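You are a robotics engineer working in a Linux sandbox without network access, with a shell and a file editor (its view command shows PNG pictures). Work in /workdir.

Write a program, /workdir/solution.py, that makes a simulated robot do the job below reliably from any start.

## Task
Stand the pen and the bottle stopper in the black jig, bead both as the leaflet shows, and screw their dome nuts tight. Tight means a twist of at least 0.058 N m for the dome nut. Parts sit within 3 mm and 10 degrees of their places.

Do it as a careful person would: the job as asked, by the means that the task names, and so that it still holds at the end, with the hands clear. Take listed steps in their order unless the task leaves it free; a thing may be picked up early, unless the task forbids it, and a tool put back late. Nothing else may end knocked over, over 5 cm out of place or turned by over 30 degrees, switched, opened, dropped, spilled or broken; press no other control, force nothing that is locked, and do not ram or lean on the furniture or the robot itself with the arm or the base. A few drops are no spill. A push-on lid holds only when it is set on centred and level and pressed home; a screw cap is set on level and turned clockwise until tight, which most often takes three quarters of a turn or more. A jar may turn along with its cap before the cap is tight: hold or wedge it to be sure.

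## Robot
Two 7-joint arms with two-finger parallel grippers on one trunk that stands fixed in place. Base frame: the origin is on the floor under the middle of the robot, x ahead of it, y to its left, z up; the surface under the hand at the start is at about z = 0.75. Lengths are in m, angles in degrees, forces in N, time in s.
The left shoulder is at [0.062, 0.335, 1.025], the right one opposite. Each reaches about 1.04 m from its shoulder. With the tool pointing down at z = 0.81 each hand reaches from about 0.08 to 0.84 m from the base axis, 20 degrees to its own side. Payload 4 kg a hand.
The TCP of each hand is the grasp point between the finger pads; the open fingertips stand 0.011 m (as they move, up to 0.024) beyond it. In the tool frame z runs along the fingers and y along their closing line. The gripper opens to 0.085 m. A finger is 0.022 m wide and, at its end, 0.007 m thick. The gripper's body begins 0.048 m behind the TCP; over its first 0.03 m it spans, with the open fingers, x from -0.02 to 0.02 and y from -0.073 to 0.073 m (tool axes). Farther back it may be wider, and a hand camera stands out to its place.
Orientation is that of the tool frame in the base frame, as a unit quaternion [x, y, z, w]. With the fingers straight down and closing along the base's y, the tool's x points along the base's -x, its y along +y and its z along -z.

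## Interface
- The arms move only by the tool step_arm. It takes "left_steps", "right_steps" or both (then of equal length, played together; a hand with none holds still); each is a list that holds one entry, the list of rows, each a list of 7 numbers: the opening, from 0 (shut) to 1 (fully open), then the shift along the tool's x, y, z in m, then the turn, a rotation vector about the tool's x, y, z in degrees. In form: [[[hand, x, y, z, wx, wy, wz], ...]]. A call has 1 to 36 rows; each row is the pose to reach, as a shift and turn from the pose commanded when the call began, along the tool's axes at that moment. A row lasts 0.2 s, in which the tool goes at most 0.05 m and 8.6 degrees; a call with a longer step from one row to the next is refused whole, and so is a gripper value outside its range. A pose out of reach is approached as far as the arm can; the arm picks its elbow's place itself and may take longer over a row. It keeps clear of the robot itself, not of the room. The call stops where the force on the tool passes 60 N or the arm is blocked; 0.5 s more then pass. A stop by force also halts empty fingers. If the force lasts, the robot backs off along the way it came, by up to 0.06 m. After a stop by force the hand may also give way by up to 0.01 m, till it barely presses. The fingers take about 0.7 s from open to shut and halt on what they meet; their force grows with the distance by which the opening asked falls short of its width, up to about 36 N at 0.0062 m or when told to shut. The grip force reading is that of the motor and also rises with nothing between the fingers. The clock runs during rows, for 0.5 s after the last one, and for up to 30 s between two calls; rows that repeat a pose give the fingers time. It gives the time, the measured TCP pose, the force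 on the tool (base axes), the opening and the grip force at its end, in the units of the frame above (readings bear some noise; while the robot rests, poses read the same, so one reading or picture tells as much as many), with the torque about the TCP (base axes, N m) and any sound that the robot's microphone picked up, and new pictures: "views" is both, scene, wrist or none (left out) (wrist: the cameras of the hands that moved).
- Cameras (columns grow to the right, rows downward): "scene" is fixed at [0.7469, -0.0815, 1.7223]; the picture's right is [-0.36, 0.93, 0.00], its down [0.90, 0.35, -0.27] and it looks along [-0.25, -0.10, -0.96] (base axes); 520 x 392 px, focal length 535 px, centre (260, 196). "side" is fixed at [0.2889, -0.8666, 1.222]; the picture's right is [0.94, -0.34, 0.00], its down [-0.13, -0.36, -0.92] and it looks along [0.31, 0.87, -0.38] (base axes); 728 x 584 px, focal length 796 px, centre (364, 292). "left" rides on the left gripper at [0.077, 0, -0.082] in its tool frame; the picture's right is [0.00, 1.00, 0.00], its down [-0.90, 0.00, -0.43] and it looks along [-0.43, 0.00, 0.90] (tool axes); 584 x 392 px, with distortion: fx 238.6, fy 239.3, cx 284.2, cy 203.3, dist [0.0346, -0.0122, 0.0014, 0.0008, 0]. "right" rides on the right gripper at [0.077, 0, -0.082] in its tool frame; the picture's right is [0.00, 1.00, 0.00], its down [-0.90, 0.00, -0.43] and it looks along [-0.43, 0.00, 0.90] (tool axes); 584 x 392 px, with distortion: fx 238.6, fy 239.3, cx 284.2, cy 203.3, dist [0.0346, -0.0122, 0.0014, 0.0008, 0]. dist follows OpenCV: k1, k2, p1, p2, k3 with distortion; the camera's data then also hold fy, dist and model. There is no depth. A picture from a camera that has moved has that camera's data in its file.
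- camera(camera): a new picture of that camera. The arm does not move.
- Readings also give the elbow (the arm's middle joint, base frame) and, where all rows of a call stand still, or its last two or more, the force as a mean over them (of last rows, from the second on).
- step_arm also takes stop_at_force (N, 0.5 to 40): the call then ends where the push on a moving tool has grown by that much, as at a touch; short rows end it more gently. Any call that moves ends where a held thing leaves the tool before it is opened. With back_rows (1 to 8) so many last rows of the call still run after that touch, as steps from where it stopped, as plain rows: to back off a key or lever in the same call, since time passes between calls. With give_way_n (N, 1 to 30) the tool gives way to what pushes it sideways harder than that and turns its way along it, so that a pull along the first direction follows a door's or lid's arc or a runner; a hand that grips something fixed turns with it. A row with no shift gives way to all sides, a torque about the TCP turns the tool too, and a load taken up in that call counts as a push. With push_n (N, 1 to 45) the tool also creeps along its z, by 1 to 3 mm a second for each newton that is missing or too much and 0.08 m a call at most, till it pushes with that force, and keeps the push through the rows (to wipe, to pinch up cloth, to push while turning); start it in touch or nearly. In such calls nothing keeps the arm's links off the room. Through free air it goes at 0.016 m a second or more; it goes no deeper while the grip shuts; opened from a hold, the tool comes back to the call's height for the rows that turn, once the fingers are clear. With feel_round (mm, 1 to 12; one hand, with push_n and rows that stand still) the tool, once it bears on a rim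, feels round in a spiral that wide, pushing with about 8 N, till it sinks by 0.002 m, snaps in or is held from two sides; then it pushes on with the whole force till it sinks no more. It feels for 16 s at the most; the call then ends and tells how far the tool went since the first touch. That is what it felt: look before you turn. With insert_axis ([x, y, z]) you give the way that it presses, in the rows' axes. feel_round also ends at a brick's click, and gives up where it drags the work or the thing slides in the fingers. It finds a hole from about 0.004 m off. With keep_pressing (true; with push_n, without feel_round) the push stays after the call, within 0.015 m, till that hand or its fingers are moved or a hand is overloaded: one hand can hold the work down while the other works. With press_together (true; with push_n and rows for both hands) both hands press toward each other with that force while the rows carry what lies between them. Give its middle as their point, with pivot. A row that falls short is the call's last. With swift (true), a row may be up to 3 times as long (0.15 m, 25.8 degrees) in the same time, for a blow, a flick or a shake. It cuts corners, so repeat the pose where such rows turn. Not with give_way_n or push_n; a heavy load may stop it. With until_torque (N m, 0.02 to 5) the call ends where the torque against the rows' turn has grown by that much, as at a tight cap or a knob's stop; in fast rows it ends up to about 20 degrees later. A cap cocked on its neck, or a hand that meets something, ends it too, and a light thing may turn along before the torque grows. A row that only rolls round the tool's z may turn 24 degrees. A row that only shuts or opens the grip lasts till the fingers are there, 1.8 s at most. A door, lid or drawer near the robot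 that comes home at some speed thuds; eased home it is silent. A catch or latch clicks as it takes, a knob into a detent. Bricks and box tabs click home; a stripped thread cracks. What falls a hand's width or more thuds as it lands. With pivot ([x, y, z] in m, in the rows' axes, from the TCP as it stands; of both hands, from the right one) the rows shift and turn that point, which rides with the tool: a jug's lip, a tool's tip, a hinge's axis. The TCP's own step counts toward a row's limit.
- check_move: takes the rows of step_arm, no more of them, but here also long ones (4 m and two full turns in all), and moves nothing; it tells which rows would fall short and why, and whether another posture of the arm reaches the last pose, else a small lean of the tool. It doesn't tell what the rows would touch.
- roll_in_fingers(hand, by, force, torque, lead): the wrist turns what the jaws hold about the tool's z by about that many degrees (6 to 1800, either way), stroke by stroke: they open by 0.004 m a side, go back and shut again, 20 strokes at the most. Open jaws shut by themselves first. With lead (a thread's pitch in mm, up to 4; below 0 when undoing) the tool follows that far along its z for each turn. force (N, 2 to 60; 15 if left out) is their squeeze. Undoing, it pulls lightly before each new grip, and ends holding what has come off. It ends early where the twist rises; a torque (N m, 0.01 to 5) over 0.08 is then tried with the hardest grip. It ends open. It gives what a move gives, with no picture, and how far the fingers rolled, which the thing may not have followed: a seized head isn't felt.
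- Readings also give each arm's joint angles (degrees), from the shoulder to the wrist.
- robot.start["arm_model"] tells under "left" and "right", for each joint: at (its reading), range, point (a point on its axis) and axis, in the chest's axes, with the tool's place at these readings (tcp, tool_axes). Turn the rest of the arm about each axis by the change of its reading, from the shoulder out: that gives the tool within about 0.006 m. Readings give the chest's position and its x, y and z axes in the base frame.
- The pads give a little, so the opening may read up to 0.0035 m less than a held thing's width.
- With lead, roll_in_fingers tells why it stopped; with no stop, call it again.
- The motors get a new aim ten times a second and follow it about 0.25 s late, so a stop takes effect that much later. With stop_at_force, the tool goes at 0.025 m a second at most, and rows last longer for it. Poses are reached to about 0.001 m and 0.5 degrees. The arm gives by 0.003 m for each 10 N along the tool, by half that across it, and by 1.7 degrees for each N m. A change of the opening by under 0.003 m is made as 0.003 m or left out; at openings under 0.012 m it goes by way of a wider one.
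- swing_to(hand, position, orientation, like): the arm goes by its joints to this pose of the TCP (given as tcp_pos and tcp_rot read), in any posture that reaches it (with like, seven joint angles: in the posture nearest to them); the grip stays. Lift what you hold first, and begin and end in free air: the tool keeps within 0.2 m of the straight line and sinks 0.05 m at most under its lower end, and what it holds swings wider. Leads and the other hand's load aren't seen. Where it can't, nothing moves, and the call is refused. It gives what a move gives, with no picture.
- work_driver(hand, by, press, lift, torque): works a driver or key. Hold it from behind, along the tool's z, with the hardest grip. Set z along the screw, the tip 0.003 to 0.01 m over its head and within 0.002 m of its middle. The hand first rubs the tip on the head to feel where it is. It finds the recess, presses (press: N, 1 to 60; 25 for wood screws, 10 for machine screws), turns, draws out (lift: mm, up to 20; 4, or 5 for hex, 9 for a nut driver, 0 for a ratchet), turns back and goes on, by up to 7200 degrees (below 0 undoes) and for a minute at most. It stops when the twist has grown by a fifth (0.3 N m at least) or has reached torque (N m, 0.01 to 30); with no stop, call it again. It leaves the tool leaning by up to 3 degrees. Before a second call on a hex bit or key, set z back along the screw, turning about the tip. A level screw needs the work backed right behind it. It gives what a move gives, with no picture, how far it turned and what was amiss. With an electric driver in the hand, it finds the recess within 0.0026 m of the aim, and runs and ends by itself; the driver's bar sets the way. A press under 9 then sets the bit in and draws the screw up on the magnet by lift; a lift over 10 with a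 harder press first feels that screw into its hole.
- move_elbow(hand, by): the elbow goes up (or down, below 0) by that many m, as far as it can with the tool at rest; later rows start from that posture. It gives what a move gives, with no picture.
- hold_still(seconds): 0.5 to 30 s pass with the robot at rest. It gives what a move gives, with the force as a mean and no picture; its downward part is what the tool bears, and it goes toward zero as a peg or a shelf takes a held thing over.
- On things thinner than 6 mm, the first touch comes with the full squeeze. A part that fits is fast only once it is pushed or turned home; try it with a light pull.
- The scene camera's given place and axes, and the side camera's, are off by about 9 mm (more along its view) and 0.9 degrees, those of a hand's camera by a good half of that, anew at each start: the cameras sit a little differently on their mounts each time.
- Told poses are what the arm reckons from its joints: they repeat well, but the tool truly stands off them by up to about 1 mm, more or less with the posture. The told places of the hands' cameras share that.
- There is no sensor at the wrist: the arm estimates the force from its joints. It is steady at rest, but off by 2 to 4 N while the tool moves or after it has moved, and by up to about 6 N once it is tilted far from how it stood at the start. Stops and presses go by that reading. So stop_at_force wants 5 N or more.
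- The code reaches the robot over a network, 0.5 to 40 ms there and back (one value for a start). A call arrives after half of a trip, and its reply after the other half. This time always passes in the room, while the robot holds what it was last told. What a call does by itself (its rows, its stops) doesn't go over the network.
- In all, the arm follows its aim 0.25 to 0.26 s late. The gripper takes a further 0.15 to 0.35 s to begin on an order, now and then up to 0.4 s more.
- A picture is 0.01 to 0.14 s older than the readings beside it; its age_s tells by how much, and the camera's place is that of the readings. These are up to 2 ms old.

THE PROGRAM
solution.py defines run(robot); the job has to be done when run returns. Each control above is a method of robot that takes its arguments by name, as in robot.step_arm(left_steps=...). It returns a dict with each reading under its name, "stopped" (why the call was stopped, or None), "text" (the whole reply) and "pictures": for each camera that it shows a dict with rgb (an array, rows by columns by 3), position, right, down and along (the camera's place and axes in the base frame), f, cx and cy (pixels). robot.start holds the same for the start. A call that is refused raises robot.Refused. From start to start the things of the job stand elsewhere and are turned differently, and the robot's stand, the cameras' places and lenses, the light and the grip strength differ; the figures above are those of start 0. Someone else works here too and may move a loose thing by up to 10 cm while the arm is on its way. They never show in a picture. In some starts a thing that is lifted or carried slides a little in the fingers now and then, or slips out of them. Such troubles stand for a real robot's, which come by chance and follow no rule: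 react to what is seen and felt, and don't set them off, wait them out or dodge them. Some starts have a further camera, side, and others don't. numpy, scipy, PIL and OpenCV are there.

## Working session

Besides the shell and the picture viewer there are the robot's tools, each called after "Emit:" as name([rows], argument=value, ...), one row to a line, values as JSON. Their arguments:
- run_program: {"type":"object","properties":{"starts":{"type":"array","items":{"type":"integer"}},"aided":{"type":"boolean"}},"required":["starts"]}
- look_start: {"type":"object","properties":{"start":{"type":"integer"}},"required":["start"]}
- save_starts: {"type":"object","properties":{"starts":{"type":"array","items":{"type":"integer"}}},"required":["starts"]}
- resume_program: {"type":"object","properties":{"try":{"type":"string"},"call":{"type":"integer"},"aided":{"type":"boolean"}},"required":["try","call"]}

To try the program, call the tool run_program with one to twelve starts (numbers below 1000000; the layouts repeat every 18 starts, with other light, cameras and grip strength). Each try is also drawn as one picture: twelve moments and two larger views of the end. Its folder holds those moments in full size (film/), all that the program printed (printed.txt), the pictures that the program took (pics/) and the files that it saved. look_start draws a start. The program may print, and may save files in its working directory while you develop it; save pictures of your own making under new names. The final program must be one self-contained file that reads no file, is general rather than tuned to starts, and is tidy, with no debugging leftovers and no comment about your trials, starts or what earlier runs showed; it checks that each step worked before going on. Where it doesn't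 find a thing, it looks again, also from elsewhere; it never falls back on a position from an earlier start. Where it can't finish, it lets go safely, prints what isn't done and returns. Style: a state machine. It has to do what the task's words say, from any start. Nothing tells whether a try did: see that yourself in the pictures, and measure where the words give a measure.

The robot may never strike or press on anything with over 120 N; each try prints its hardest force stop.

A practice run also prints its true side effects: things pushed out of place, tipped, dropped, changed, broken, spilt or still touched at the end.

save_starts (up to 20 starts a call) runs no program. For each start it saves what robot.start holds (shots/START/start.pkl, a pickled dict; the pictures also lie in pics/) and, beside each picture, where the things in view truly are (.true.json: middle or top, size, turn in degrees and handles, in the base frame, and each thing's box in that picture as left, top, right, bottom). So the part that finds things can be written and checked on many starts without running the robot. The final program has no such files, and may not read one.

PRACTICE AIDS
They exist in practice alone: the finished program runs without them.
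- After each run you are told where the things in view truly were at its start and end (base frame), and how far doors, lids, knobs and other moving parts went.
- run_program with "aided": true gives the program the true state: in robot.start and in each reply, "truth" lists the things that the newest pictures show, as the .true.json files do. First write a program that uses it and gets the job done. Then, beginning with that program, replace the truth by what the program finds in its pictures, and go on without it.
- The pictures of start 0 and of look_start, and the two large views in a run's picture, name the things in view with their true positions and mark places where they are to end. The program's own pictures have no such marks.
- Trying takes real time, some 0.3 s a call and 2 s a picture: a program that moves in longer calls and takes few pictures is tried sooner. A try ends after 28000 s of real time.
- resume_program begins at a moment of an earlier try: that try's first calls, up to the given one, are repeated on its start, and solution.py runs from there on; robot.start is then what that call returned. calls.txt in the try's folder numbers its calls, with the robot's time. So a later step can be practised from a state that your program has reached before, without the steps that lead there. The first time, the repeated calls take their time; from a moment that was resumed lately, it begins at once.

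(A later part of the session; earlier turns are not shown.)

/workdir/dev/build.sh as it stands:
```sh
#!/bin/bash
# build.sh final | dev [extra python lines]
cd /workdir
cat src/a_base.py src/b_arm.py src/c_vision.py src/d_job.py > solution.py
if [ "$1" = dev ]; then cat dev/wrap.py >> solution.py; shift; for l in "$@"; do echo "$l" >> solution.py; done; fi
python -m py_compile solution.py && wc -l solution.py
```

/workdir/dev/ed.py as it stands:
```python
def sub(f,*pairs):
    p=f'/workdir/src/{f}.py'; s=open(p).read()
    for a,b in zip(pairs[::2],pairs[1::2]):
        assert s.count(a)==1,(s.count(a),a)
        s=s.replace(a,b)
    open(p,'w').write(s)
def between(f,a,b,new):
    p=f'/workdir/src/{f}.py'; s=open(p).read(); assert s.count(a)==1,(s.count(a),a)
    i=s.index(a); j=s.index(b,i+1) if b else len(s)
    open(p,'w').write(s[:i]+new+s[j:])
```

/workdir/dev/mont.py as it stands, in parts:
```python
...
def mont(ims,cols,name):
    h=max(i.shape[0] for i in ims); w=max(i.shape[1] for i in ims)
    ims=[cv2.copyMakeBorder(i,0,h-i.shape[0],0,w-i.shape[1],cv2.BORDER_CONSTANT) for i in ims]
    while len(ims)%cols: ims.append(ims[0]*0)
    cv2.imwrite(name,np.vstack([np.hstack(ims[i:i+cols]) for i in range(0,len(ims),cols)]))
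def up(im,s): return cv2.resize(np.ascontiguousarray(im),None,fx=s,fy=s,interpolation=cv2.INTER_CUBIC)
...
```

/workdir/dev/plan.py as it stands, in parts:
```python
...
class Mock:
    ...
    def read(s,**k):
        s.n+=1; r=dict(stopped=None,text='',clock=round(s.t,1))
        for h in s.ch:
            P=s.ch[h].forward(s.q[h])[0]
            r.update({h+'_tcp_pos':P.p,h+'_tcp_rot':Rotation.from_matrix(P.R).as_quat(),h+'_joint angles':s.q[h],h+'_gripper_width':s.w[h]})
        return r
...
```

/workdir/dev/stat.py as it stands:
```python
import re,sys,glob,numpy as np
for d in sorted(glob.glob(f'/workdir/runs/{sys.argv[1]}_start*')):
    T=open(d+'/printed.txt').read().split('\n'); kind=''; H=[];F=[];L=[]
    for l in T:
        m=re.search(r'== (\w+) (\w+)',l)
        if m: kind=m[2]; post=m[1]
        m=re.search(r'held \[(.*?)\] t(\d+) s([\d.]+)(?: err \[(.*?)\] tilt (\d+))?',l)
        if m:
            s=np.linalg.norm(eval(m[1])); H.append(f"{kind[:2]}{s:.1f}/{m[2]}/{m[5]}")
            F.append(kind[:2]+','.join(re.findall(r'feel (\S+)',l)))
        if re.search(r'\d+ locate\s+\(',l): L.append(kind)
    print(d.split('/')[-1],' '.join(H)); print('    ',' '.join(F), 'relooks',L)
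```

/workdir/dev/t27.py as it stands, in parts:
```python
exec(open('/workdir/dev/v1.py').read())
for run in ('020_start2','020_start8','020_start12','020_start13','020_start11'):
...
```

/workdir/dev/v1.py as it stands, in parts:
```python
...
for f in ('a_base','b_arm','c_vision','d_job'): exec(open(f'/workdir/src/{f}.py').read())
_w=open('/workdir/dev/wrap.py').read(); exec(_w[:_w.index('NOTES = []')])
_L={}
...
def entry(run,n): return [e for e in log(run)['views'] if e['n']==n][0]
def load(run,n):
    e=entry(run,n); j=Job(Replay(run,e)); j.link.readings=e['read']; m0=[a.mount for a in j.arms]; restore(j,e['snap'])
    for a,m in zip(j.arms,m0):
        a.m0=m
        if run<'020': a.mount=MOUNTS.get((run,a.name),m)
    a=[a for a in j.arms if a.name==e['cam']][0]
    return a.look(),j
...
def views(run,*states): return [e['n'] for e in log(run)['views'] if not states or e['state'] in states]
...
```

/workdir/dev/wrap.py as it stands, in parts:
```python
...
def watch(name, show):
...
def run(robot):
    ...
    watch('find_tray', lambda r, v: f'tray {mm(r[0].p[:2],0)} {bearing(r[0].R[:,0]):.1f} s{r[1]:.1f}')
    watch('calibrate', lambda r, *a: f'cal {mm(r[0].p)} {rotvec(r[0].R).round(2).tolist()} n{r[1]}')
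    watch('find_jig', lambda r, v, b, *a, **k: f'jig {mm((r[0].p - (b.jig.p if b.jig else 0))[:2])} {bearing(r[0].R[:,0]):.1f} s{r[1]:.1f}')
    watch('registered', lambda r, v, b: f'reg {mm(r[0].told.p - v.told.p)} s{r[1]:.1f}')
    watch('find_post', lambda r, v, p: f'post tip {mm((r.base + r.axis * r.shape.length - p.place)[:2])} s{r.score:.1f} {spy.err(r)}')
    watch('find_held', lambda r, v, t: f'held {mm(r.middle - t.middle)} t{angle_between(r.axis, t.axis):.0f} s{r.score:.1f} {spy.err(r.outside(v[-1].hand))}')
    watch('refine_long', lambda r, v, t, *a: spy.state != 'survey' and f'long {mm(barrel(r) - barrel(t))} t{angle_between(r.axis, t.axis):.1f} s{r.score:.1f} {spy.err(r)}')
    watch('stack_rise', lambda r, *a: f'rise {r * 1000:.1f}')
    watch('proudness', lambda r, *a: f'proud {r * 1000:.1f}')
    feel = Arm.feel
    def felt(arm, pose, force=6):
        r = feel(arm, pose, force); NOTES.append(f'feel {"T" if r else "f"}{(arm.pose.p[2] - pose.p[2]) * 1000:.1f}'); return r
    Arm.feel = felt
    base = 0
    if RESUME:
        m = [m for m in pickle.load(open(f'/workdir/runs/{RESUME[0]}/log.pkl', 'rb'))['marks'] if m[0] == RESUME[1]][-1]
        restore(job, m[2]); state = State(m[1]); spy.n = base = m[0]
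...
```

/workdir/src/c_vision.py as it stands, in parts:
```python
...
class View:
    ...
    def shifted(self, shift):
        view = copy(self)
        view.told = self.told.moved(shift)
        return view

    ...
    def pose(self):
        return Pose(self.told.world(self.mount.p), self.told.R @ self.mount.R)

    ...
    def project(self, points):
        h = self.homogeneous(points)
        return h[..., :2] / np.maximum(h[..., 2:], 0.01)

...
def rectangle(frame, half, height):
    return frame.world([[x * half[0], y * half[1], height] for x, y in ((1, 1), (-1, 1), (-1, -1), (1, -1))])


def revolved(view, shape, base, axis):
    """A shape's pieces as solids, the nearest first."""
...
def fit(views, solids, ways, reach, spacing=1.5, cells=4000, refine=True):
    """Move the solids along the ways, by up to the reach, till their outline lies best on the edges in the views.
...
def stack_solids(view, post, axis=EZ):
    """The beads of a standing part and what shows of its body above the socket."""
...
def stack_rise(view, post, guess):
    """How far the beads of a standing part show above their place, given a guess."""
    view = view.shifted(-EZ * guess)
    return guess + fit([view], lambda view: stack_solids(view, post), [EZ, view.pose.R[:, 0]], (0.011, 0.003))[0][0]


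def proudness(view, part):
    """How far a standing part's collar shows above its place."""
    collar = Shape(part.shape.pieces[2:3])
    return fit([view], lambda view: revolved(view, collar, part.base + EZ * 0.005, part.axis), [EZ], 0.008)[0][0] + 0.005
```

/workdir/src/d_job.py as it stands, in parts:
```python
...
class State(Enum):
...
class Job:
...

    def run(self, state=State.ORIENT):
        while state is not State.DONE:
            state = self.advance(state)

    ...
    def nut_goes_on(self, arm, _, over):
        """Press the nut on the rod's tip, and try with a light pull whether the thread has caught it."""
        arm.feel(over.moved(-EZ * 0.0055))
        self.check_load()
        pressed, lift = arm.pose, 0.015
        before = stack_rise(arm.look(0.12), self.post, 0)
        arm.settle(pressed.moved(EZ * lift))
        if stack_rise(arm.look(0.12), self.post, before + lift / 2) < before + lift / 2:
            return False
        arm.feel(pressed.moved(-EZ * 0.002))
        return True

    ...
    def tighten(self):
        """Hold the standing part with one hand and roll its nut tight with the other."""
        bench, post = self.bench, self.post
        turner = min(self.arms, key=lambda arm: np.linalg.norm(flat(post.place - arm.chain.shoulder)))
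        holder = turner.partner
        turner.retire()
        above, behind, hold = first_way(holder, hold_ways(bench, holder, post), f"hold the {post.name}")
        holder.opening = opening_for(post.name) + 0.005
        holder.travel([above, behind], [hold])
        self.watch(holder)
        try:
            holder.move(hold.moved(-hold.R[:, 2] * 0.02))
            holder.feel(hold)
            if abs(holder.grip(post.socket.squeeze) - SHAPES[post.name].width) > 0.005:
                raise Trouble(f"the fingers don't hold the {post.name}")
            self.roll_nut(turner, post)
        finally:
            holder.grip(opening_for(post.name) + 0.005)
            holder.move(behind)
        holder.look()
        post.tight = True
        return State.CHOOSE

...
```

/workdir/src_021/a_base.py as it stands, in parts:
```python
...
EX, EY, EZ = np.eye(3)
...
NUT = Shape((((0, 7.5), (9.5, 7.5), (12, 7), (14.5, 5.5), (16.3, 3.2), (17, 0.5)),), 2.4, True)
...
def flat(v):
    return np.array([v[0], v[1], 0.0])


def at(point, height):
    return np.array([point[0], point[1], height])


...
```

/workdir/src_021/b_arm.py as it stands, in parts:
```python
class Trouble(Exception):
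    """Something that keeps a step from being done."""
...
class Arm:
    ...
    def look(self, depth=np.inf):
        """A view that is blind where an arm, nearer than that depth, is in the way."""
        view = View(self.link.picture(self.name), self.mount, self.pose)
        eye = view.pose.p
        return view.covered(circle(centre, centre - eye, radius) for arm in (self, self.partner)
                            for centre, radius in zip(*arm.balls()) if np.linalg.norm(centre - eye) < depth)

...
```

View /workdir/v/a.png

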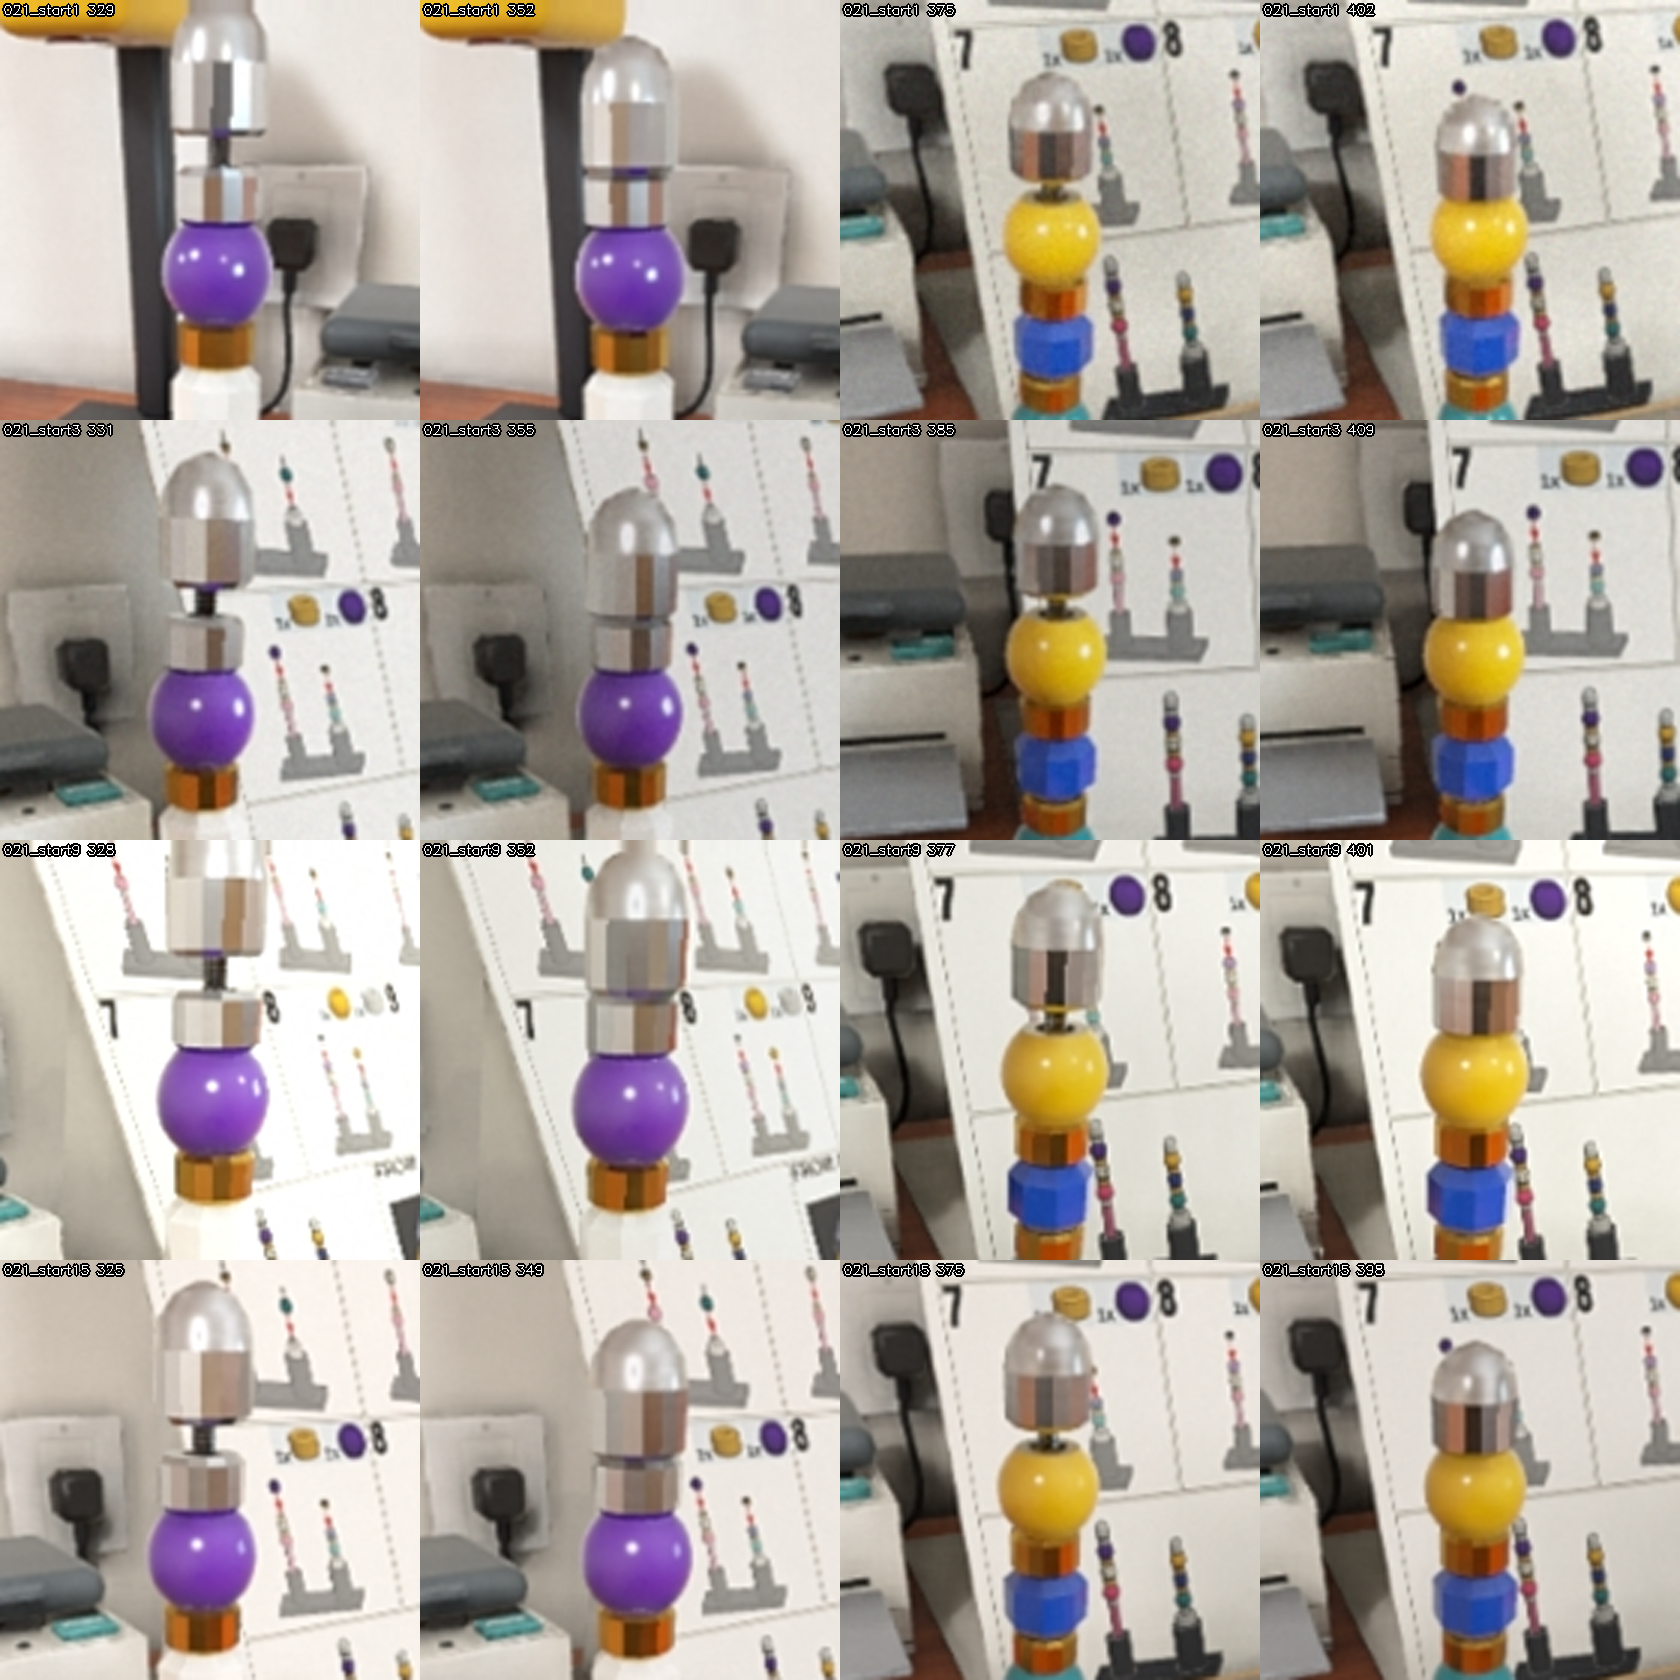

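```bash
cd /workdir && cat > /tmp/a.py <<'E'
exec(open('/workdir/dev/v1.py').read())
import glob,re
def nut_gap(view, post):
    ways = np.array([EZ, view.pose.R[:, 0]])
    shift, s0 = fit([view], lambda view: stack_solids(view, post), ways, 0.006)
    view = view.shifted(-shift @ ways)
    foot = at(post.place, post.seat - NUT.length + 0.002)
    sh, s = fit([view], lambda view: revolved(view, replace(NUT, bore=0), foot, EZ), ways, (0.004, 0.002))
    return f'{(sh[0] + 0.002)*1000:.1f} ({s0:.1f} {s:.1f})'
for d in sorted(glob.glob('/workdir/runs/021_start*'))[1:]:
    r=d.split('/')[-1]; ns=views(r,'tighten'); out=[]
    for n in ns[0:1]+ns[3:5]+ns[7:8]:
        v,j=load(r,n); out.append(nut_gap(v,j.post))
    print(r,out); _L.clear()
E
python /tmp/a.py | cut -c1-400
```

```text
021_start1 ['4.4 (3.4 2.7)', '-0.7 (3.7 2.8)', '5.1 (2.3 2.2)', '0.3 (2.1 1.9)']
021_start10 ['0.0 (2.5 1.3)', '0.2 (2.9 1.9)', '3.4 (2.3 2.4)', '-1.1 (2.2 2.1)']
021_start14 ['-0.3 (2.0 1.2)', '-1.5 (2.3 1.6)', '5.1 (2.6 2.8)', '0.2 (2.4 2.8)']
021_start15 ['4.4 (2.8 2.3)', '1.0 (3.2 2.2)', '4.2 (2.9 2.5)', '-0.5 (2.7 2.9)']
021_start16 ['4.2 (2.7 2.1)', '0.5 (2.6 2.3)', '4.7 (2.5 2.4)', '0.6 (2.4 2.6)']
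021_start3 ['3.9 (2.1 1.6)', '-0.4 (2.3 1.3)', '4.5 (2.6 3.0)', '0.2 (2.4 3.3)']
021_start6 ['5.2 (3.2 2.5)', '0.4 (3.7 2.9)', '4.1 (2.8 2.3)', '-0.3 (2.6 2.4)']
021_start7 ['5.4 (2.4 1.7)', '0.8 (2.8 1.7)', '4.2 (3.0 3.3)', '0.1 (2.7 2.6)']
021_start9 ['3.5 (2.7 1.6)', '-0.5 (2.9 2.0)', '4.3 (2.9 3.0)', '-0.3 (3.0 2.7)']
```

```bash
cd /workdir && cat > /tmp/e.py <<'E'
exec(open('/workdir/dev/ed.py').read())
sub('c_vision','''def proudness(''','''def nut_gap(view, post):
    """The gap between a nut and the bead below it, in a view from the side."""
    ways = np.array([EZ, view.pose.R[:, 0]])
    shift, _ = fit([view], lambda view: stack_solids(view, post), ways, 0.006)
    nut, foot = replace(NUT, bore=0), at(post.place, post.seat - NUT.length + 0.002) + shift @ ways
    return fit([view], lambda view: revolved(view, nut, foot, EZ), ways, (0.004, 0.002))[0][0] + 0.002


def proudness(''')
sub('d_job','''        holder.look()
        post.tight''','''        if nut_gap(holder.look(), post) > 0.0025:
            raise Trouble(f"the nut isn't down on the beads of the {post.name}")
        post.tight''',
'''        if stack_rise(arm.look(0.12), self.post, before + lift / 2) < before + lift / 2:''',
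'''        if stack_rise(arm.look(0.12), self.post, before + lift / 2) < before + 0.65 * lift:''',
'''    def run(self, state=State.ORIENT):
''','''    def run(self):
        state = State.ORIENT
''')
p='/workdir/dev/wrap.py'; s=open(p).read()
s=s.replace("    watch('proudness'","    watch('nut_gap', lambda r, *a: f'gap {r * 1000:.1f}')\n    watch('proudness'")
open(p,'w').write(s)
E
python /tmp/e.py; dev/build.sh dev "QUIET = 5000"
```

```text
1858 solution.py
```

Emit:
run_program(starts=[108,219,330,441,552,663])

```text
start 108: the program ran to its end; ended at 1138 s after 416 calls; force stops 0; side effects: none; picture: runs/026_start108/film.png
truly, at the start (base frame, m): pen blank middle [0.676, -0.065, 0.794], turned 0.0 degrees; round pink bead middle [0.57, -0.205, 0.783], turned -90.0 degrees; gold spacer middle [0.666, 0.065, 0.78], turned -90.0 degrees; faceted white bead middle [0.595, 0.12, 0.783], turned -90.0 degrees; gold spacer middle [0.547, -0.26, 0.78], turned -90.0 degrees; round purple bead middle [0.643, 0.12, 0.783], turned -90.0 degrees; silver spacer middle [0.522, -0.205, 0.78], turned -90.0 degrees; bottle stopper middle [0.512, -0.078, 0.794], turned -177.0 degrees; silver spacer middle [0.57, 0.065, 0.78], turned -90.0 degrees; round teal bead middle [0.522, 0.065, 0.783], turned -90.0 degrees; gold spacer middle [0.595, -0.26, 0.78], turned -90.0 degrees; faceted blue bead middle [0.618, 0.065, 0.783], turned -90.0 degrees; gold spacer middle [0.643, -0.26, 0.78], turned -90.0 degrees; round yellow bead middle [0.618, -0.205, 0.783], turned -90.0 degrees; dome nut middle [0.547, 0.12, 0.784], turned -90.0 degrees; dome nut middle [0.666, -0.205, 0.784], turned -90.0 degrees
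truly, at the end (base frame, m): pen blank middle [0.595, -0.028, 0.866], turned 13.0 degrees; round pink bead middle [0.596, -0.027, 0.878], turned -78.0 degrees; gold spacer middle [0.595, -0.111, 0.897], turned -111.0 degrees; faceted white bead middle [0.596, -0.027, 0.901], turned -101.0 degrees; gold spacer middle [0.595, -0.027, 0.89], turned -69.0 degrees; round purple bead middle [0.596, -0.027, 0.923], turned -102.0 degrees; silver spacer middle [0.595, -0.112, 0.852], turned -80.0 degrees; bottle stopper middle [0.595, -0.112, 0.856], turned -27.0 degrees; silver spacer middle [0.596, -0.027, 0.935], turned -101.0 degrees; round teal bead middle [0.595, -0.112, 0.863], turned -116.0 degrees; gold spacer middle [0.595, -0.112, 0.875], turned -78.0 degrees; faceted blue bead middle [0.595, -0.111, 0.886], turned -111.0 degrees; gold spacer middle [0.596, -0.027, 0.912], turned -67.0 degrees; round yellow bead middle [0.596, -0.112, 0.908], turned -76.0 degrees; dome nut middle [0.595, -0.028, 0.947], turned -116.0 degrees; dome nut middle [0.595, -0.112, 0.924], turned -101.0 degrees

start 219: the program ran to its end; ended at 1141 s after 422 calls; force stops 0; side effects: none; picture: runs/026_start219/film.png
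truly, at the start (base frame, m): pen blank middle [0.776, -0.065, 0.794], turned 0.0 degrees; round pink bead middle [0.67, -0.205, 0.783], turned -90.0 degrees; gold spacer middle [0.766, 0.065, 0.78], turned -90.0 degrees; faceted white bead middle [0.695, 0.12, 0.783], turned -90.0 degrees; gold spacer middle [0.647, -0.26, 0.78], turned -90.0 degrees; round purple bead middle [0.743, 0.12, 0.783], turned -90.0 degrees; silver spacer middle [0.622, -0.205, 0.78], turned -90.0 degrees; bottle stopper middle [0.612, -0.078, 0.794], turned -177.0 degrees; silver spacer middle [0.67, 0.065, 0.78], turned -90.0 degrees; round teal bead middle [0.622, 0.065, 0.783], turned -90.0 degrees; gold spacer middle [0.695, -0.26, 0.78], turned -90.0 degrees; faceted blue bead middle [0.718, 0.065, 0.783], turned -90.0 degrees; gold spacer middle [0.743, -0.26, 0.78], turned -90.0 degrees; round yellow bead middle [0.718, -0.205, 0.783], turned -90.0 degrees; dome nut middle [0.647, 0.12, 0.784], turned -90.0 degrees; dome nut middle [0.766, -0.205, 0.784], turned -90.0 degrees
truly, at the end (base frame, m): pen blank middle [0.696, -0.028, 0.866], turned 37.0 degrees; round pink bead middle [0.696, -0.029, 0.878], turned -82.0 degrees; gold spacer middle [0.695, -0.112, 0.897], turned -115.0 degrees; faceted white bead middle [0.696, -0.028, 0.901], turned -104.0 degrees; gold spacer middle [0.696, -0.028, 0.89], turned -76.0 degrees; round purple bead middle [0.696, -0.029, 0.923], turned -104.0 degrees; silver spacer middle [0.695, -0.113, 0.852], turned -97.0 degrees; bottle stopper middle [0.695, -0.112, 0.856], turned 12.0 degrees; silver spacer middle [0.695, -0.029, 0.935], turned -103.0 degrees; round teal bead middle [0.695, -0.112, 0.863], turned -123.0 degrees; gold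 spacer middle [0.695, -0.113, 0.875], turned -81.0 degrees; faceted blue bead middle [0.696, -0.112, 0.886], turned -115.0 degrees; gold spacer middle [0.696, -0.029, 0.912], turned -75.0 degrees; round yellow bead middle [0.695, -0.112, 0.908], turned -86.0 degrees; dome nut middle [0.696, -0.028, 0.947], turned -117.0 degrees; dome nut middle [0.695, -0.112, 0.924], turned -101.0 degrees

start 330: the program ran to its end; ended at 1134 s after 419 calls; force stops 0; side effects: none; picture: runs/026_start330/film.png
truly, at the start (base frame, m): pen blank middle [0.726, -0.015, 0.794], turned 0.0 degrees; round pink bead middle [0.62, -0.155, 0.783], turned -90.0 degrees; gold spacer middle [0.716, 0.115, 0.78], turned -90.0 degrees; faceted white bead middle [0.645, 0.17, 0.783], turned -90.0 degrees; gold spacer middle [0.597, -0.21, 0.78], turned -90.0 degrees; round purple bead middle [0.693, 0.17, 0.783], turned -90.0 degrees; silver spacer middle [0.572, -0.155, 0.78], turned -90.0 degrees; bottle stopper middle [0.562, -0.028, 0.794], turned -177.0 degrees; silver spacer middle [0.62, 0.115, 0.78], turned -90.0 degrees; round teal bead middle [0.572, 0.115, 0.783], turned -90.0 degrees; gold spacer middle [0.645, -0.21, 0.78], turned -90.0 degrees; faceted blue bead middle [0.668, 0.115, 0.783], turned -90.0 degrees; gold spacer middle [0.693, -0.21, 0.78], turned -90.0 degrees; round yellow bead middle [0.668, -0.155, 0.783], turned -90.0 degrees; dome nut middle [0.597, 0.17, 0.784], turned -90.0 degrees; dome nut middle [0.716, -0.155, 0.784], turned -90.0 degrees
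truly, at the end (base frame, m): pen blank middle [0.646, 0.022, 0.866], turned 33.0 degrees; round pink bead middle [0.646, 0.022, 0.878], turned -78.0 degrees; gold spacer middle [0.646, -0.063, 0.897], turned -108.0 degrees; faceted white bead middle [0.647, 0.021, 0.901], turned -100.0 degrees; gold spacer middle [0.647, 0.021, 0.89], turned -90.0 degrees; round purple bead middle [0.647, 0.021, 0.923], turned -106.0 degrees; silver spacer middle [0.647, -0.062, 0.852], turned -87.0 degrees; bottle stopper middle [0.646, -0.062, 0.856], turned 22.0 degrees; silver spacer middle [0.647, 0.022, 0.935], turned -96.0 degrees; round teal bead middle [0.646, -0.063, 0.863], turned -120.0 degrees; gold spacer middle [0.646, -0.063, 0.875], turned -76.0 degrees; faceted blue bead middle [0.646, -0.063, 0.886], turned -113.0 degrees; gold spacer middle [0.647, 0.021, 0.912], turned -73.0 degrees; round yellow bead middle [0.646, -0.063, 0.908], turned -79.0 degrees; dome nut middle [0.646, -0.062, 0.924], turned -144.0 degrees; dome nut middle [0.647, 0.022, 0.947], turned -94.0 degrees

start 441: the program ran to its end; ended at 1132 s after 416 calls; force stops 0; side effects: none; picture: runs/026_start441/film.png
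truly, at the start (base frame, m): pen blank middle [0.676, -0.115, 0.794], turned 0.0 degrees; round pink bead middle [0.57, -0.255, 0.783], turned -90.0 degrees; gold spacer middle [0.666, 0.015, 0.78], turned -90.0 degrees; faceted white bead middle [0.595, 0.07, 0.783], turned -90.0 degrees; gold spacer middle [0.547, -0.31, 0.78], turned -90.0 degrees; round purple bead middle [0.643, 0.07, 0.783], turned -90.0 degrees; silver spacer middle [0.522, -0.255, 0.78], turned -90.0 degrees; bottle stopper middle [0.512, -0.128, 0.794], turned -177.0 degrees; silver spacer middle [0.57, 0.015, 0.78], turned -90.0 degrees; round teal bead middle [0.522, 0.015, 0.783], turned -90.0 degrees; gold spacer middle [0.595, -0.31, 0.78], turned -90.0 degrees; faceted blue bead middle [0.618, 0.015, 0.783], turned -90.0 degrees; gold spacer middle [0.643, -0.31, 0.78], turned -90.0 degrees; round yellow bead middle [0.618, -0.255, 0.783], turned -90.0 degrees; dome nut middle [0.547, 0.07, 0.784], turned -90.0 degrees; dome nut middle [0.666, -0.255, 0.784], turned -90.0 degrees
truly, at the end (base frame, m): pen blank middle [0.594, -0.079, 0.866], turned 22.0 degrees; round pink bead middle [0.593, -0.079, 0.878], turned -78.0 degrees; gold spacer middle [0.594, -0.163, 0.897], turned -115.0 degrees; faceted white bead middle [0.594, -0.079, 0.901], turned -98.0 degrees; gold spacer middle [0.594, -0.079, 0.89], turned -60.0 degrees; round purple bead middle [0.594, -0.079, 0.923], turned -95.0 degrees; silver spacer middle [0.594, -0.163, 0.852], turned -97.0 degrees; bottle stopper middle [0.594, -0.163, 0.856], turned 12.0 degrees; silver spacer middle [0.594, -0.079, 0.935], turned -86.0 degrees; round teal bead middle [0.594, -0.163, 0.863], turned -102.0 degrees; gold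 spacer middle [0.594, -0.163, 0.875], turned -79.0 degrees; faceted blue bead middle [0.594, -0.163, 0.886], turned -110.0 degrees; gold spacer middle [0.593, -0.079, 0.912], turned -82.0 degrees; round yellow bead middle [0.594, -0.163, 0.908], turned -83.0 degrees; dome nut middle [0.594, -0.079, 0.947], turned -116.0 degrees; dome nut middle [0.594, -0.163, 0.924], turned -103.0 degrees

start 552: the program ran to its end; ended at 1136 s after 415 calls; force stops 0; side effects: none; picture: runs/026_start552/film.png
truly, at the start (base frame, m): pen blank middle [0.676, 0.085, 0.794], turned 0.0 degrees; round pink bead middle [0.57, -0.055, 0.783], turned -90.0 degrees; gold spacer middle [0.666, 0.215, 0.78], turned -90.0 degrees; faceted white bead middle [0.595, 0.27, 0.783], turned -90.0 degrees; gold spacer middle [0.547, -0.11, 0.78], turned -90.0 degrees; round purple bead middle [0.643, 0.27, 0.783], turned -90.0 degrees; silver spacer middle [0.522, -0.055, 0.78], turned -90.0 degrees; bottle stopper middle [0.512, 0.072, 0.794], turned -177.0 degrees; silver spacer middle [0.57, 0.215, 0.78], turned -90.0 degrees; round teal bead middle [0.522, 0.215, 0.783], turned -90.0 degrees; gold spacer middle [0.595, -0.11, 0.78], turned -90.0 degrees; faceted blue bead middle [0.618, 0.215, 0.783], turned -90.0 degrees; gold spacer middle [0.643, -0.11, 0.78], turned -90.0 degrees; round yellow bead middle [0.618, -0.055, 0.783], turned -90.0 degrees; dome nut middle [0.547, 0.27, 0.784], turned -90.0 degrees; dome nut middle [0.666, -0.055, 0.784], turned -90.0 degrees
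truly, at the end (base frame, m): pen blank middle [0.596, 0.121, 0.866], turned -2.0 degrees; round pink bead middle [0.596, 0.121, 0.878], turned -78.0 degrees; gold spacer middle [0.595, 0.037, 0.875], turned -131.0 degrees; faceted white bead middle [0.596, 0.121, 0.901], turned -109.0 degrees; gold spacer middle [0.596, 0.121, 0.89], turned -72.0 degrees; round purple bead middle [0.596, 0.121, 0.923], turned -109.0 degrees; silver spacer middle [0.595, 0.037, 0.852], turned -87.0 degrees; bottle stopper middle [0.596, 0.037, 0.856], turned -36.0 degrees; silver spacer middle [0.596, 0.121, 0.935], turned -104.0 degrees; round teal bead middle [0.595, 0.037, 0.863], turned -75.0 degrees; gold spacer middle [0.596, 0.121, 0.912], turned -77.0 degrees; faceted blue bead middle [0.595, 0.037, 0.886], turned -83.0 degrees; gold spacer middle [0.595, 0.037, 0.897], turned -87.0 degrees; round yellow bead middle [0.595, 0.037, 0.908], turned -91.0 degrees; dome nut middle [0.596, 0.121, 0.947], turned -122.0 degrees; dome nut middle [0.596, 0.037, 0.924], turned -106.0 degrees

start 663: the program ran to its end; ended at 1139 s after 425 calls; force stops 0; side effects: none; picture: runs/026_start663/film.png
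truly, at the start (base frame, m): pen blank middle [0.776, -0.065, 0.794], turned 0.0 degrees; round pink bead middle [0.67, -0.205, 0.783], turned -90.0 degrees; gold spacer middle [0.766, 0.065, 0.78], turned -90.0 degrees; faceted white bead middle [0.695, 0.12, 0.783], turned -90.0 degrees; gold spacer middle [0.647, -0.26, 0.78], turned -90.0 degrees; round purple bead middle [0.743, 0.12, 0.783], turned -90.0 degrees; silver spacer middle [0.622, -0.205, 0.78], turned -90.0 degrees; bottle stopper middle [0.612, -0.078, 0.794], turned -177.0 degrees; silver spacer middle [0.67, 0.065, 0.78], turned -90.0 degrees; round teal bead middle [0.622, 0.065, 0.783], turned -90.0 degrees; gold spacer middle [0.695, -0.26, 0.78], turned -90.0 degrees; faceted blue bead middle [0.718, 0.065, 0.783], turned -90.0 degrees; gold spacer middle [0.743, -0.26, 0.78], turned -90.0 degrees; round yellow bead middle [0.718, -0.205, 0.783], turned -90.0 degrees; dome nut middle [0.647, 0.12, 0.784], turned -90.0 degrees; dome nut middle [0.766, -0.205, 0.784], turned -90.0 degrees
truly, at the end (base frame, m): pen blank middle [0.694, -0.028, 0.866], turned 40.0 degrees; round pink bead middle [0.694, -0.028, 0.878], turned -82.0 degrees; gold spacer middle [0.695, -0.113, 0.897], turned -117.0 degrees; faceted white bead middle [0.694, -0.028, 0.901], turned -98.0 degrees; gold spacer middle [0.694, -0.029, 0.89], turned -71.0 degrees; round purple bead middle [0.693, -0.028, 0.923], turned -102.0 degrees; silver spacer middle [0.695, -0.113, 0.852], turned -89.0 degrees; bottle stopper middle [0.695, -0.113, 0.856], turned 11.0 degrees; silver spacer middle [0.693, -0.028, 0.935], turned -95.0 degrees; round teal bead middle [0.695, -0.113, 0.863], turned -124.0 degrees; gold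 spacer middle [0.695, -0.112, 0.875], turned -83.0 degrees; faceted blue bead middle [0.695, -0.113, 0.886], turned -117.0 degrees; gold spacer middle [0.693, -0.028, 0.912], turned -72.0 degrees; round yellow bead middle [0.695, -0.113, 0.908], turned -89.0 degrees; dome nut middle [0.693, -0.028, 0.947], turned -116.0 degrees; dome nut middle [0.695, -0.113, 0.924], turned -102.0 degrees
```

```bash
cd /workdir; for d in runs/026_start*; do echo "== $d"; grep -v '^$' $d/printed.txt | grep -E '^[a-zA-Z]|!|rise|gap|recover| locate +\(' | cut -c1-230; done; python dev/stat.py 026 | cut -c1-220
```

```text
== runs/026_start108
   ! 78 184.7 the right tool went since the first touch: [-0.0009, 0.0005, -0.0003]
265 497 locate   (0s)
313 585 thread  post tip [1.4, -0.2] s2.9  | held [0.0, -0.3, 0.0] t12 s3.3  | feel T1.7 | rise -5.6 | rise 6.0 | feel T2.2 (0s)
326 832 tighten  reg [0.7, 0.7, 0.3] s2.1 | feel f-0.4 | post tip [2.3, 0.4] s2.5  | post tip [2.2, 2.5] s1.8  | post tip [2.3, 0.4] s2.5  | roll 870.0 | roll 920.0 | roll 374.0! | roll 2.0! | roll 2.0! | gap 0.8 (2s)
367 869 thread  post tip [1.2, 0.2] s3.1  | held [-0.4, 0.3, -0.4] t8 s3.1  | feel T3.6 | rise -3.2 | rise 12.5 | feel T2.1 (0s)
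380 1120 tighten  reg [-0.1, -0.3, 0.1] s2.1 | feel f0.3 | post tip [1.1, 1.0] s2.4  | post tip [-0.4, -0.0] s1.9  | post tip [1.1, 1.0] s2.4  | roll 900.0 | roll 900.0 | roll 361.0! | roll 0.0! | roll 2.0! | gap 0.4 (2s)
The pen is beaded and its nut is tight.
The stopper is beaded and its nut is tight.
== runs/026_start219
   ! 81 182.3 the right tool went since the first touch: [0.0003, 0.0003, -0.0001]
319 587 thread  post tip [0.6, -1.2] s2.5  | held [-0.3, 0.2, -0.2] t16 s2.6  | feel T2.6 | rise -1.1 | rise 14.5 | feel T2.1 (0s)
332 836 tighten  reg [0.2, 0.3, 0.0] s1.8 | feel f-0.7 | post tip [1.6, -1.0] s2.3  | post tip [2.2, -3.2] s1.6  | post tip [1.6, -1.0] s2.3  | roll 870.0 | roll 910.0 | roll 373.0! | roll 2.0! | roll 2.0! | gap 1.1 (2s)
372 874 thread  post tip [1.0, 0.2] s2.6  | held [-0.2, -0.1, -0.2] t8 s3.0  | feel T3.2 | rise 0.0 | rise 14.4 | feel T2.0 (0s)
386 1124 tighten  reg [-0.5, -1.8, 0.2] s1.8 | feel f-0.2 | post tip [-0.9, 0.5] s2.0  | post tip [0.0, -1.0] s1.7  | post tip [-0.9, 0.5] s2.0  | roll 870.0 | roll 910.0 | roll 373.0! | roll 2.0! | roll 1.0! | gap 0.3 (1s)
The pen is beaded and its nut is tight.
The stopper is beaded and its nut is tight.
== runs/026_start330
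   ! 83 186.9 the right tool went since the first touch: [0.0, 0.0001, -0.0002]
315 584 thread  post tip [1.5, 0.3] s2.7  | held [-0.2, 0.1, -0.2] t16 s2.2  | feel T2.8 | rise -4.0 | rise 8.0 | feel T2.0 (0s)
328 821 tighten  reg [-0.9, -0.2, -1.3] s2.0 | feel f0.0 | post tip [2.7, 1.0] s2.9  | post tip [0.4, 1.1] s2.1  | post tip [2.7, 1.0] s2.9  | roll 890.0 | roll 890.0 | roll 373.0! | roll 1.0! | roll 2.0! | gap 0.4 (1s)
354 841 locate   (0s)
374 882 thread  post tip [1.0, 0.1] s3.1  | held [-0.7, 0.2, -0.6] t16 s2.8  | feel T3.3 | rise -0.3 | rise 11.0 | feel T2.1 (0s)
388 1118 tighten  reg [-0.6, -0.2, -0.7] s2.3 | feel f-0.1 | post tip [1.5, 0.1] s2.4  | post tip [1.9, -1.1] s2.0  | post tip [1.5, 0.1] s2.4  | roll 870.0 | roll 920.0 | roll 373.0! | roll 1.0! | roll 0.0! | gap -0.6 (1s)
The pen is beaded and its nut is tight.
The stopper is beaded and its nut is tight.
== runs/026_start441
   ! 77 179.1 the right tool went since the first touch: [0.0, -0.0001, -0.0009]
   ! 78 195.8 the right tool went since the first touch: [0.0005, -0.0004, 0.0]
158 335 locate   (1s)
266 503 locate   (0s)
310 585 thread  post tip [1.3, 2.3] s2.1  | held [-0.6, -0.2, -0.5] t20 s2.6  | feel T3.0 | rise 2.3 | rise 16.6 | feel T2.1 (0s)
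323 829 tighten  reg [-1.3, -1.8, 0.3] s1.5 | feel f-0.2 | post tip [0.0, -0.9] s2.3  | post tip [1.8, 0.2] s1.6  | post tip [0.0, -0.9] s2.3  | roll 870.0 | roll 920.0 | roll 373.0! | roll 2.0! | roll 2.0! | gap 0.4 (2s)
362 868 thread  post tip [2.1, -0.9] s2.9  | held [-0.8, 0.0, -0.7] t4 s3.4  | feel T4.3 | rise 10.1 | rise 5.9 | feel T4.6 | rise -0.9 | rise 14.7 | feel T1.9 (1s)
380 1114 tighten  reg [-0.6, -2.1, 0.2] s1.5 | feel f0.1 | post tip [0.1, -0.4] s2.1  | post tip [-1.5, -0.7] s1.8  | post tip [0.1, -0.4] s2.1  | roll 910.0 | roll 900.0 | roll 322.0! | roll 1.0! | roll 2.0! | gap 1.2 (2s)
The pen is beaded and its nut is tight.
The stopper is beaded and its nut is tight.
== runs/026_start552
   ! 91 209.0 the left tool went since the first touch: [0.0006, 0.0003, -0.0001]
276 526 locate   (0s)
322 608 thread  post tip [0.1, 1.9] s2.3  | held [-0.4, -0.1, -0.3] t12 s3.1  | feel T1.9 | rise 3.4 | rise 15.8 | feel T2.0 (0s)
335 860 tighten  reg [-0.2, -0.5, -0.6] s1.8 | feel f-0.6 | post tip [-0.3, 2.2] s2.2  | post tip [-3.2, 1.2] s1.9  | post tip [-0.3, 2.2] s2.2  | roll 910.0 | roll 890.0 | roll 373.0! | roll 2.0! | roll 1.0! | gap 0.4 (2s)
373 890 thread  post tip [0.6, -0.6] s2.4  | held [-0.2, -0.4, -0.1] t8 s1.8  | feel T3.4 | rise 3.7 | rise 13.7 | feel T1.7 (0s)
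387 1125 tighten  reg [-0.5, -0.3, -0.8] s2.0 | feel f0.4 | post tip [0.0, 1.7] s2.6  | post tip [2.4, 0.7] s1.9  | post tip [0.0, 1.7] s2.6  | roll 900.0 | roll 900.0 | roll 361.0! | roll 0.0! | roll 0.0! | gap -0.3 (1s)
The pen is beaded and its nut is tight.
The stopper is beaded and its nut is tight.
== runs/026_start663
   ! 79 170.6 the right tool went since the first touch: [-0.0009, -0.0009, -0.0189] | stopped in row 3 (right hand): it sank and bears again, or is held from two sides; the commanded 
314 571 thread  post tip [-0.4, 1.0] s2.5  | held [-0.2, -0.1, -0.2] t16 s3.2  | feel T2.6 | rise 2.4 | rise 18.5 | feel T2.2 (0s)
327 826 tighten  reg [0.2, -0.3, 0.5] s1.3 | feel f-0.5 | post tip [0.1, 1.7] s2.3  | post tip [-1.0, 0.0] s1.5  | post tip [0.1, 1.7] s2.3  | roll 870.0 | roll 730.0 | roll 553.0! | roll 2.0! | roll 2.0! | gap 0.8 (2s)
367 870 thread  post tip [3.0, -3.7] s2.7  | held [-0.4, 0.1, -0.3] t4 s3.0  | feel T4.0 | rise -1.2 | rise 3.0 | feel T5.5 | rise -2.3 | rise 15.5 | feel T2.5 (1s)
389 1123 tighten  reg [-0.0, -0.9, 0.4] s1.8 | feel f0.5 | post tip [1.2, 0.2] s2.3  | post tip [2.1, -0.9] s1.9  | post tip [1.2, 0.2] s2.3  | roll 870.0 | roll 910.0 | roll 373.0! | roll 1.0! | roll 0.0! | gap 0.7 (2s)
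The pen is beaded and its nut is tight.
The stopper is beaded and its nut is tight.
026_start108 pi0.7/0/None si0.8/12/None go0.5/12/None te0.6/0/None wh0.6/0/None go0.5/12/None go0.3/12/None bl0.3/0/None pu0.2/0/None go0.5/0/None si1.6/16/None ye0.4/0/None nu0.3/12/None nu0.6/8/None
     pif-1.2,T5.4 sif-0.5,T6.6 gof-0.2,T4.9 tef0.7,T6.1 whf0.3,T4.3 gof0.3,T6.0 gof-0.3,T4.5 blf-0.9,T5.6 puf0.4,T4.6 gof0.1,T5.6 sif-0.3,T5.4 yef-0.8,T6.1 nuT1.7,T2.2 nuT3.6,T2.1 relooks ['silver']
026_start219 pi0.0/0/None si0.9/12/None go1.0/12/None te0.2/4/None wh0.3/4/None go0.9/12/None go0.9/12/None bl0.9/4/None pu0.0/0/None go0.3/12/None si0.3/12/None ye0.5/0/None nu0.4/16/None nu0.3/8/None
     pif0.0,T4.9 sif-0.2,T6.3 gof-0.1,T5.4 tef-0.6,T6.4 whf0.1,T5.0 gof-0.8,T7.2 gof-0.6,T4.5 blf-0.1,T5.7 puf-0.2,T4.5 gof-0.4,T5.9 sif-0.5,T5.0 yef0.3,T6.4 nuT2.6,T2.1 nuT3.2,T2.0 relooks []
026_start330 pi0.7/0/None si2.0/12/None go0.4/12/None te0.4/0/None wh0.7/0/None go0.5/12/None go0.2/12/None bl0.2/0/None pu0.5/0/None go1.1/12/None si0.3/8/None ye1.1/0/None nu0.3/16/None nu0.9/16/None
     pif0.5,T4.7 sif0.0,T5.8 gof0.5,T5.0 tef0.3,T6.1 whf0.1,T4.6 gof-0.7,T6.7 gof0.1,T5.0 blf-0.3,T5.7 puf-0.7,T4.4 gof0.3,T6.4 sif-0.4,T6.2 yef-0.1,T6.0 nuT2.8,T2.0 nuT3.3,T2.1 relooks ['nut']
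026_start441 pi1.0/0/None si0.2/0/None go0.4/4/None te0.6/0/None wh1.7/4/None go0.9/4/None go0.8/8/None bl0.2/0/None pu0.8/0/None go0.2/12/None si0.1/8/None ye0.4/0/None nu0.8/20/None nu1.1/4/None
     pif-0.2,T5.4 sif-0.1,T5.7 gof-0.1,T4.8 tef-0.4,T6.8 whf-0.1,T4.4 gof-0.6,T6.1 gof-0.7,T5.9 blf-0.0,T5.4 puf0.2,T5.0 gof-0.5,T6.2 sif0.6,T5.1 yef-0.4,T6.0 nuT3.0,T2.1 nuT4.3,T4.6,T1.9 relooks ['white', 'silver']
026_start552 pi0.4/0/None si0.7/12/None go0.4/12/None te0.4/4/None wh0.5/4/None go0.1/12/None go0.5/12/None bl0.1/4/None pu0.4/4/None go0.4/12/None si1.1/8/None ye0.4/0/None nu0.5/12/None nu0.5/8/None
     pif0.2,T4.6 sif-0.4,T6.5 gof0.8,T4.6 tef-0.5,T6.2 whf-0.2,T4.5 gof-0.3,T6.0 gof0.2,T4.4 blf-0.5,T6.5 puf-0.2,T4.3 gof-1.1,T5.8 sif-0.4,T4.3 yef-0.4,T6.3 nuT1.9,T2.0 nuT3.4,T1.7 relooks ['silver']
026_start663 pi1.3/0/None si0.3/12/None go0.4/12/None te0.1/0/None wh0.1/4/None go0.5/12/None go0.2/8/None bl0.1/0/None pu0.2/4/None go0.6/12/None si0.0/8/None ye0.5/0/None nu0.3/16/None nu0.5/4/None
     pif0.3,T6.0 sif-0.2,T7.4 gof0.3,T6.0 tef0.1,T6.7 whf0.2,T5.3 gof-0.5,T6.4 gof-0.6,T4.3 blf-0.4,T6.6 puf0.1,T4.3 gof0.5,T6.6 sif-0.2,T5.5 yef-0.6,T6.1 nuT2.6,T2.2 nuT4.0,T5.5,T2.5 relooks []
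```

```bash
cd /workdir && cat > /tmp/a.py <<'E'
exec(open('/workdir/dev/v1.py').read())
import glob,re
def came_along(before, after, post):
    spot = at(post.place, post.seat - 0.030)
    (u, v), way = before.project(spot).round().astype(int), (after.project(spot) - before.project(spot))[1]
    patch = before.colour[v - 12:v + 13, u - 6:u + 7]
    reach=int(abs(way))+4
    area = after.colour[v - 12 - reach:v + 13 + 4, u - 6 - 4:u + 7 + 4]
    E = cv2.matchTemplate(area, patch, cv2.TM_CCOEFF_NORMED)
    y,x=np.unravel_index(E.argmax(),E.shape)
    prof=E.max(1)
    return y-reach,x-4,way,E.max(),prof[:reach+int(way/2)].max(),prof[reach+int(way/2):].max(),(u,v)
ims=[]
for d in ['/workdir/runs/025_start0']+sorted(glob.glob('/workdir/runs/026_start*')):
    r=d.split('/')[-1]
    ns=[n for n in views(r,'thread') if entry(r,n)['snap']['rest']['grasp'][1]['held'][1]['kind']=='nut']
    prs=[]
    for a,b in zip(ns[::2],ns[1::2]):
        (v1,j),(v2,_)=load(r,a),load(r,b)
        if np.linalg.norm(flat(v1.hand.p-v2.hand.p))>0.01: continue
        x=came_along(v1,v2,j.post); print(r,a,j.post.name,np.round(x[:6],2))
        if (r[-3:],j.post.name) in(('441','stopper'),('663','stopper'),('552','stopper'),('108','pen')):
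            for v in(v1,v2):
                u,w=x[6]; im=np.clip(v.colour[w-45:w+55,u-35:u+35,::-1],0,255).astype(np.uint8); im=up(im,4); cv2.rectangle(im,(29*4,33*4),(42*4,58*4),(0,255,0)); cv2.putText(im,f'{r[-3:]} {a}',(3,14),0,0.5,(0,0,0)); ims.append(im)
    _L.clear()
mont(ims,6,'/workdir/v/a.png')
E
sed -i 's/n=int(run.split(.start.)\[1\]); s.start=dict(pickle.load(open(f.\/workdir\/shots\/{n%18}/&/' dev/v1.py; python /tmp/a.py | cut -c1-400
```

```text
025_start0 340 pen [ 0.    0.   -5.85  0.67  0.65  0.67]
025_start0 347 pen [ 0.    0.   -6.19  0.66  0.55  0.66]
025_start0 353 pen [ 0.    0.   -6.38  0.79  0.65  0.79]
025_start0 362 pen [-1.    0.   -5.24  0.75  0.71  0.75]
025_start0 369 pen [ 4.    1.   -5.32  0.55  0.51  0.55]
025_start0 376 pen [-1.    0.   -6.65  0.8   0.71  0.8 ]
025_start0 383 pen [ 0.    0.   -5.92  0.99  0.43  0.99]
026_start108 320 pen [ 0.    0.   -4.91  0.99  0.48  0.99]
026_start108 375 stopper [ 0.    0.   -5.37  0.98  0.5   0.98]
026_start219 326 pen [ 0.    0.   -5.91  1.    0.51  1.  ]
026_start219 380 stopper [ 0.    0.   -4.58  0.98  0.46  0.98]
026_start330 322 pen [ 0.    0.   -4.74  0.99  0.55  0.99]
026_start330 382 stopper [ 0.    0.   -4.73  0.98  0.6   0.98]
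026_start441 317 pen [ 0.    0.   -4.86  0.99  0.58  0.99]
026_start441 369 stopper [ 0.    0.   -5.73  0.98  0.37  0.98]
026_start441 375 stopper [ 0.    0.   -5.51  0.98  0.64  0.98]
026_start552 329 pen [ 0.    0.   -3.6   0.99  0.69  0.99]
026_start552 381 stopper [ 0.    0.   -4.43  0.97  0.65  0.97]
026_start663 321 pen [ 0.    0.   -5.04  0.99  0.51  0.99]
026_start663 375 stopper [ 0.    0.   -4.57  0.98  0.69  0.98]
026_start663 383 stopper [ 0.    0.   -5.18  0.97  0.68  0.97]
```

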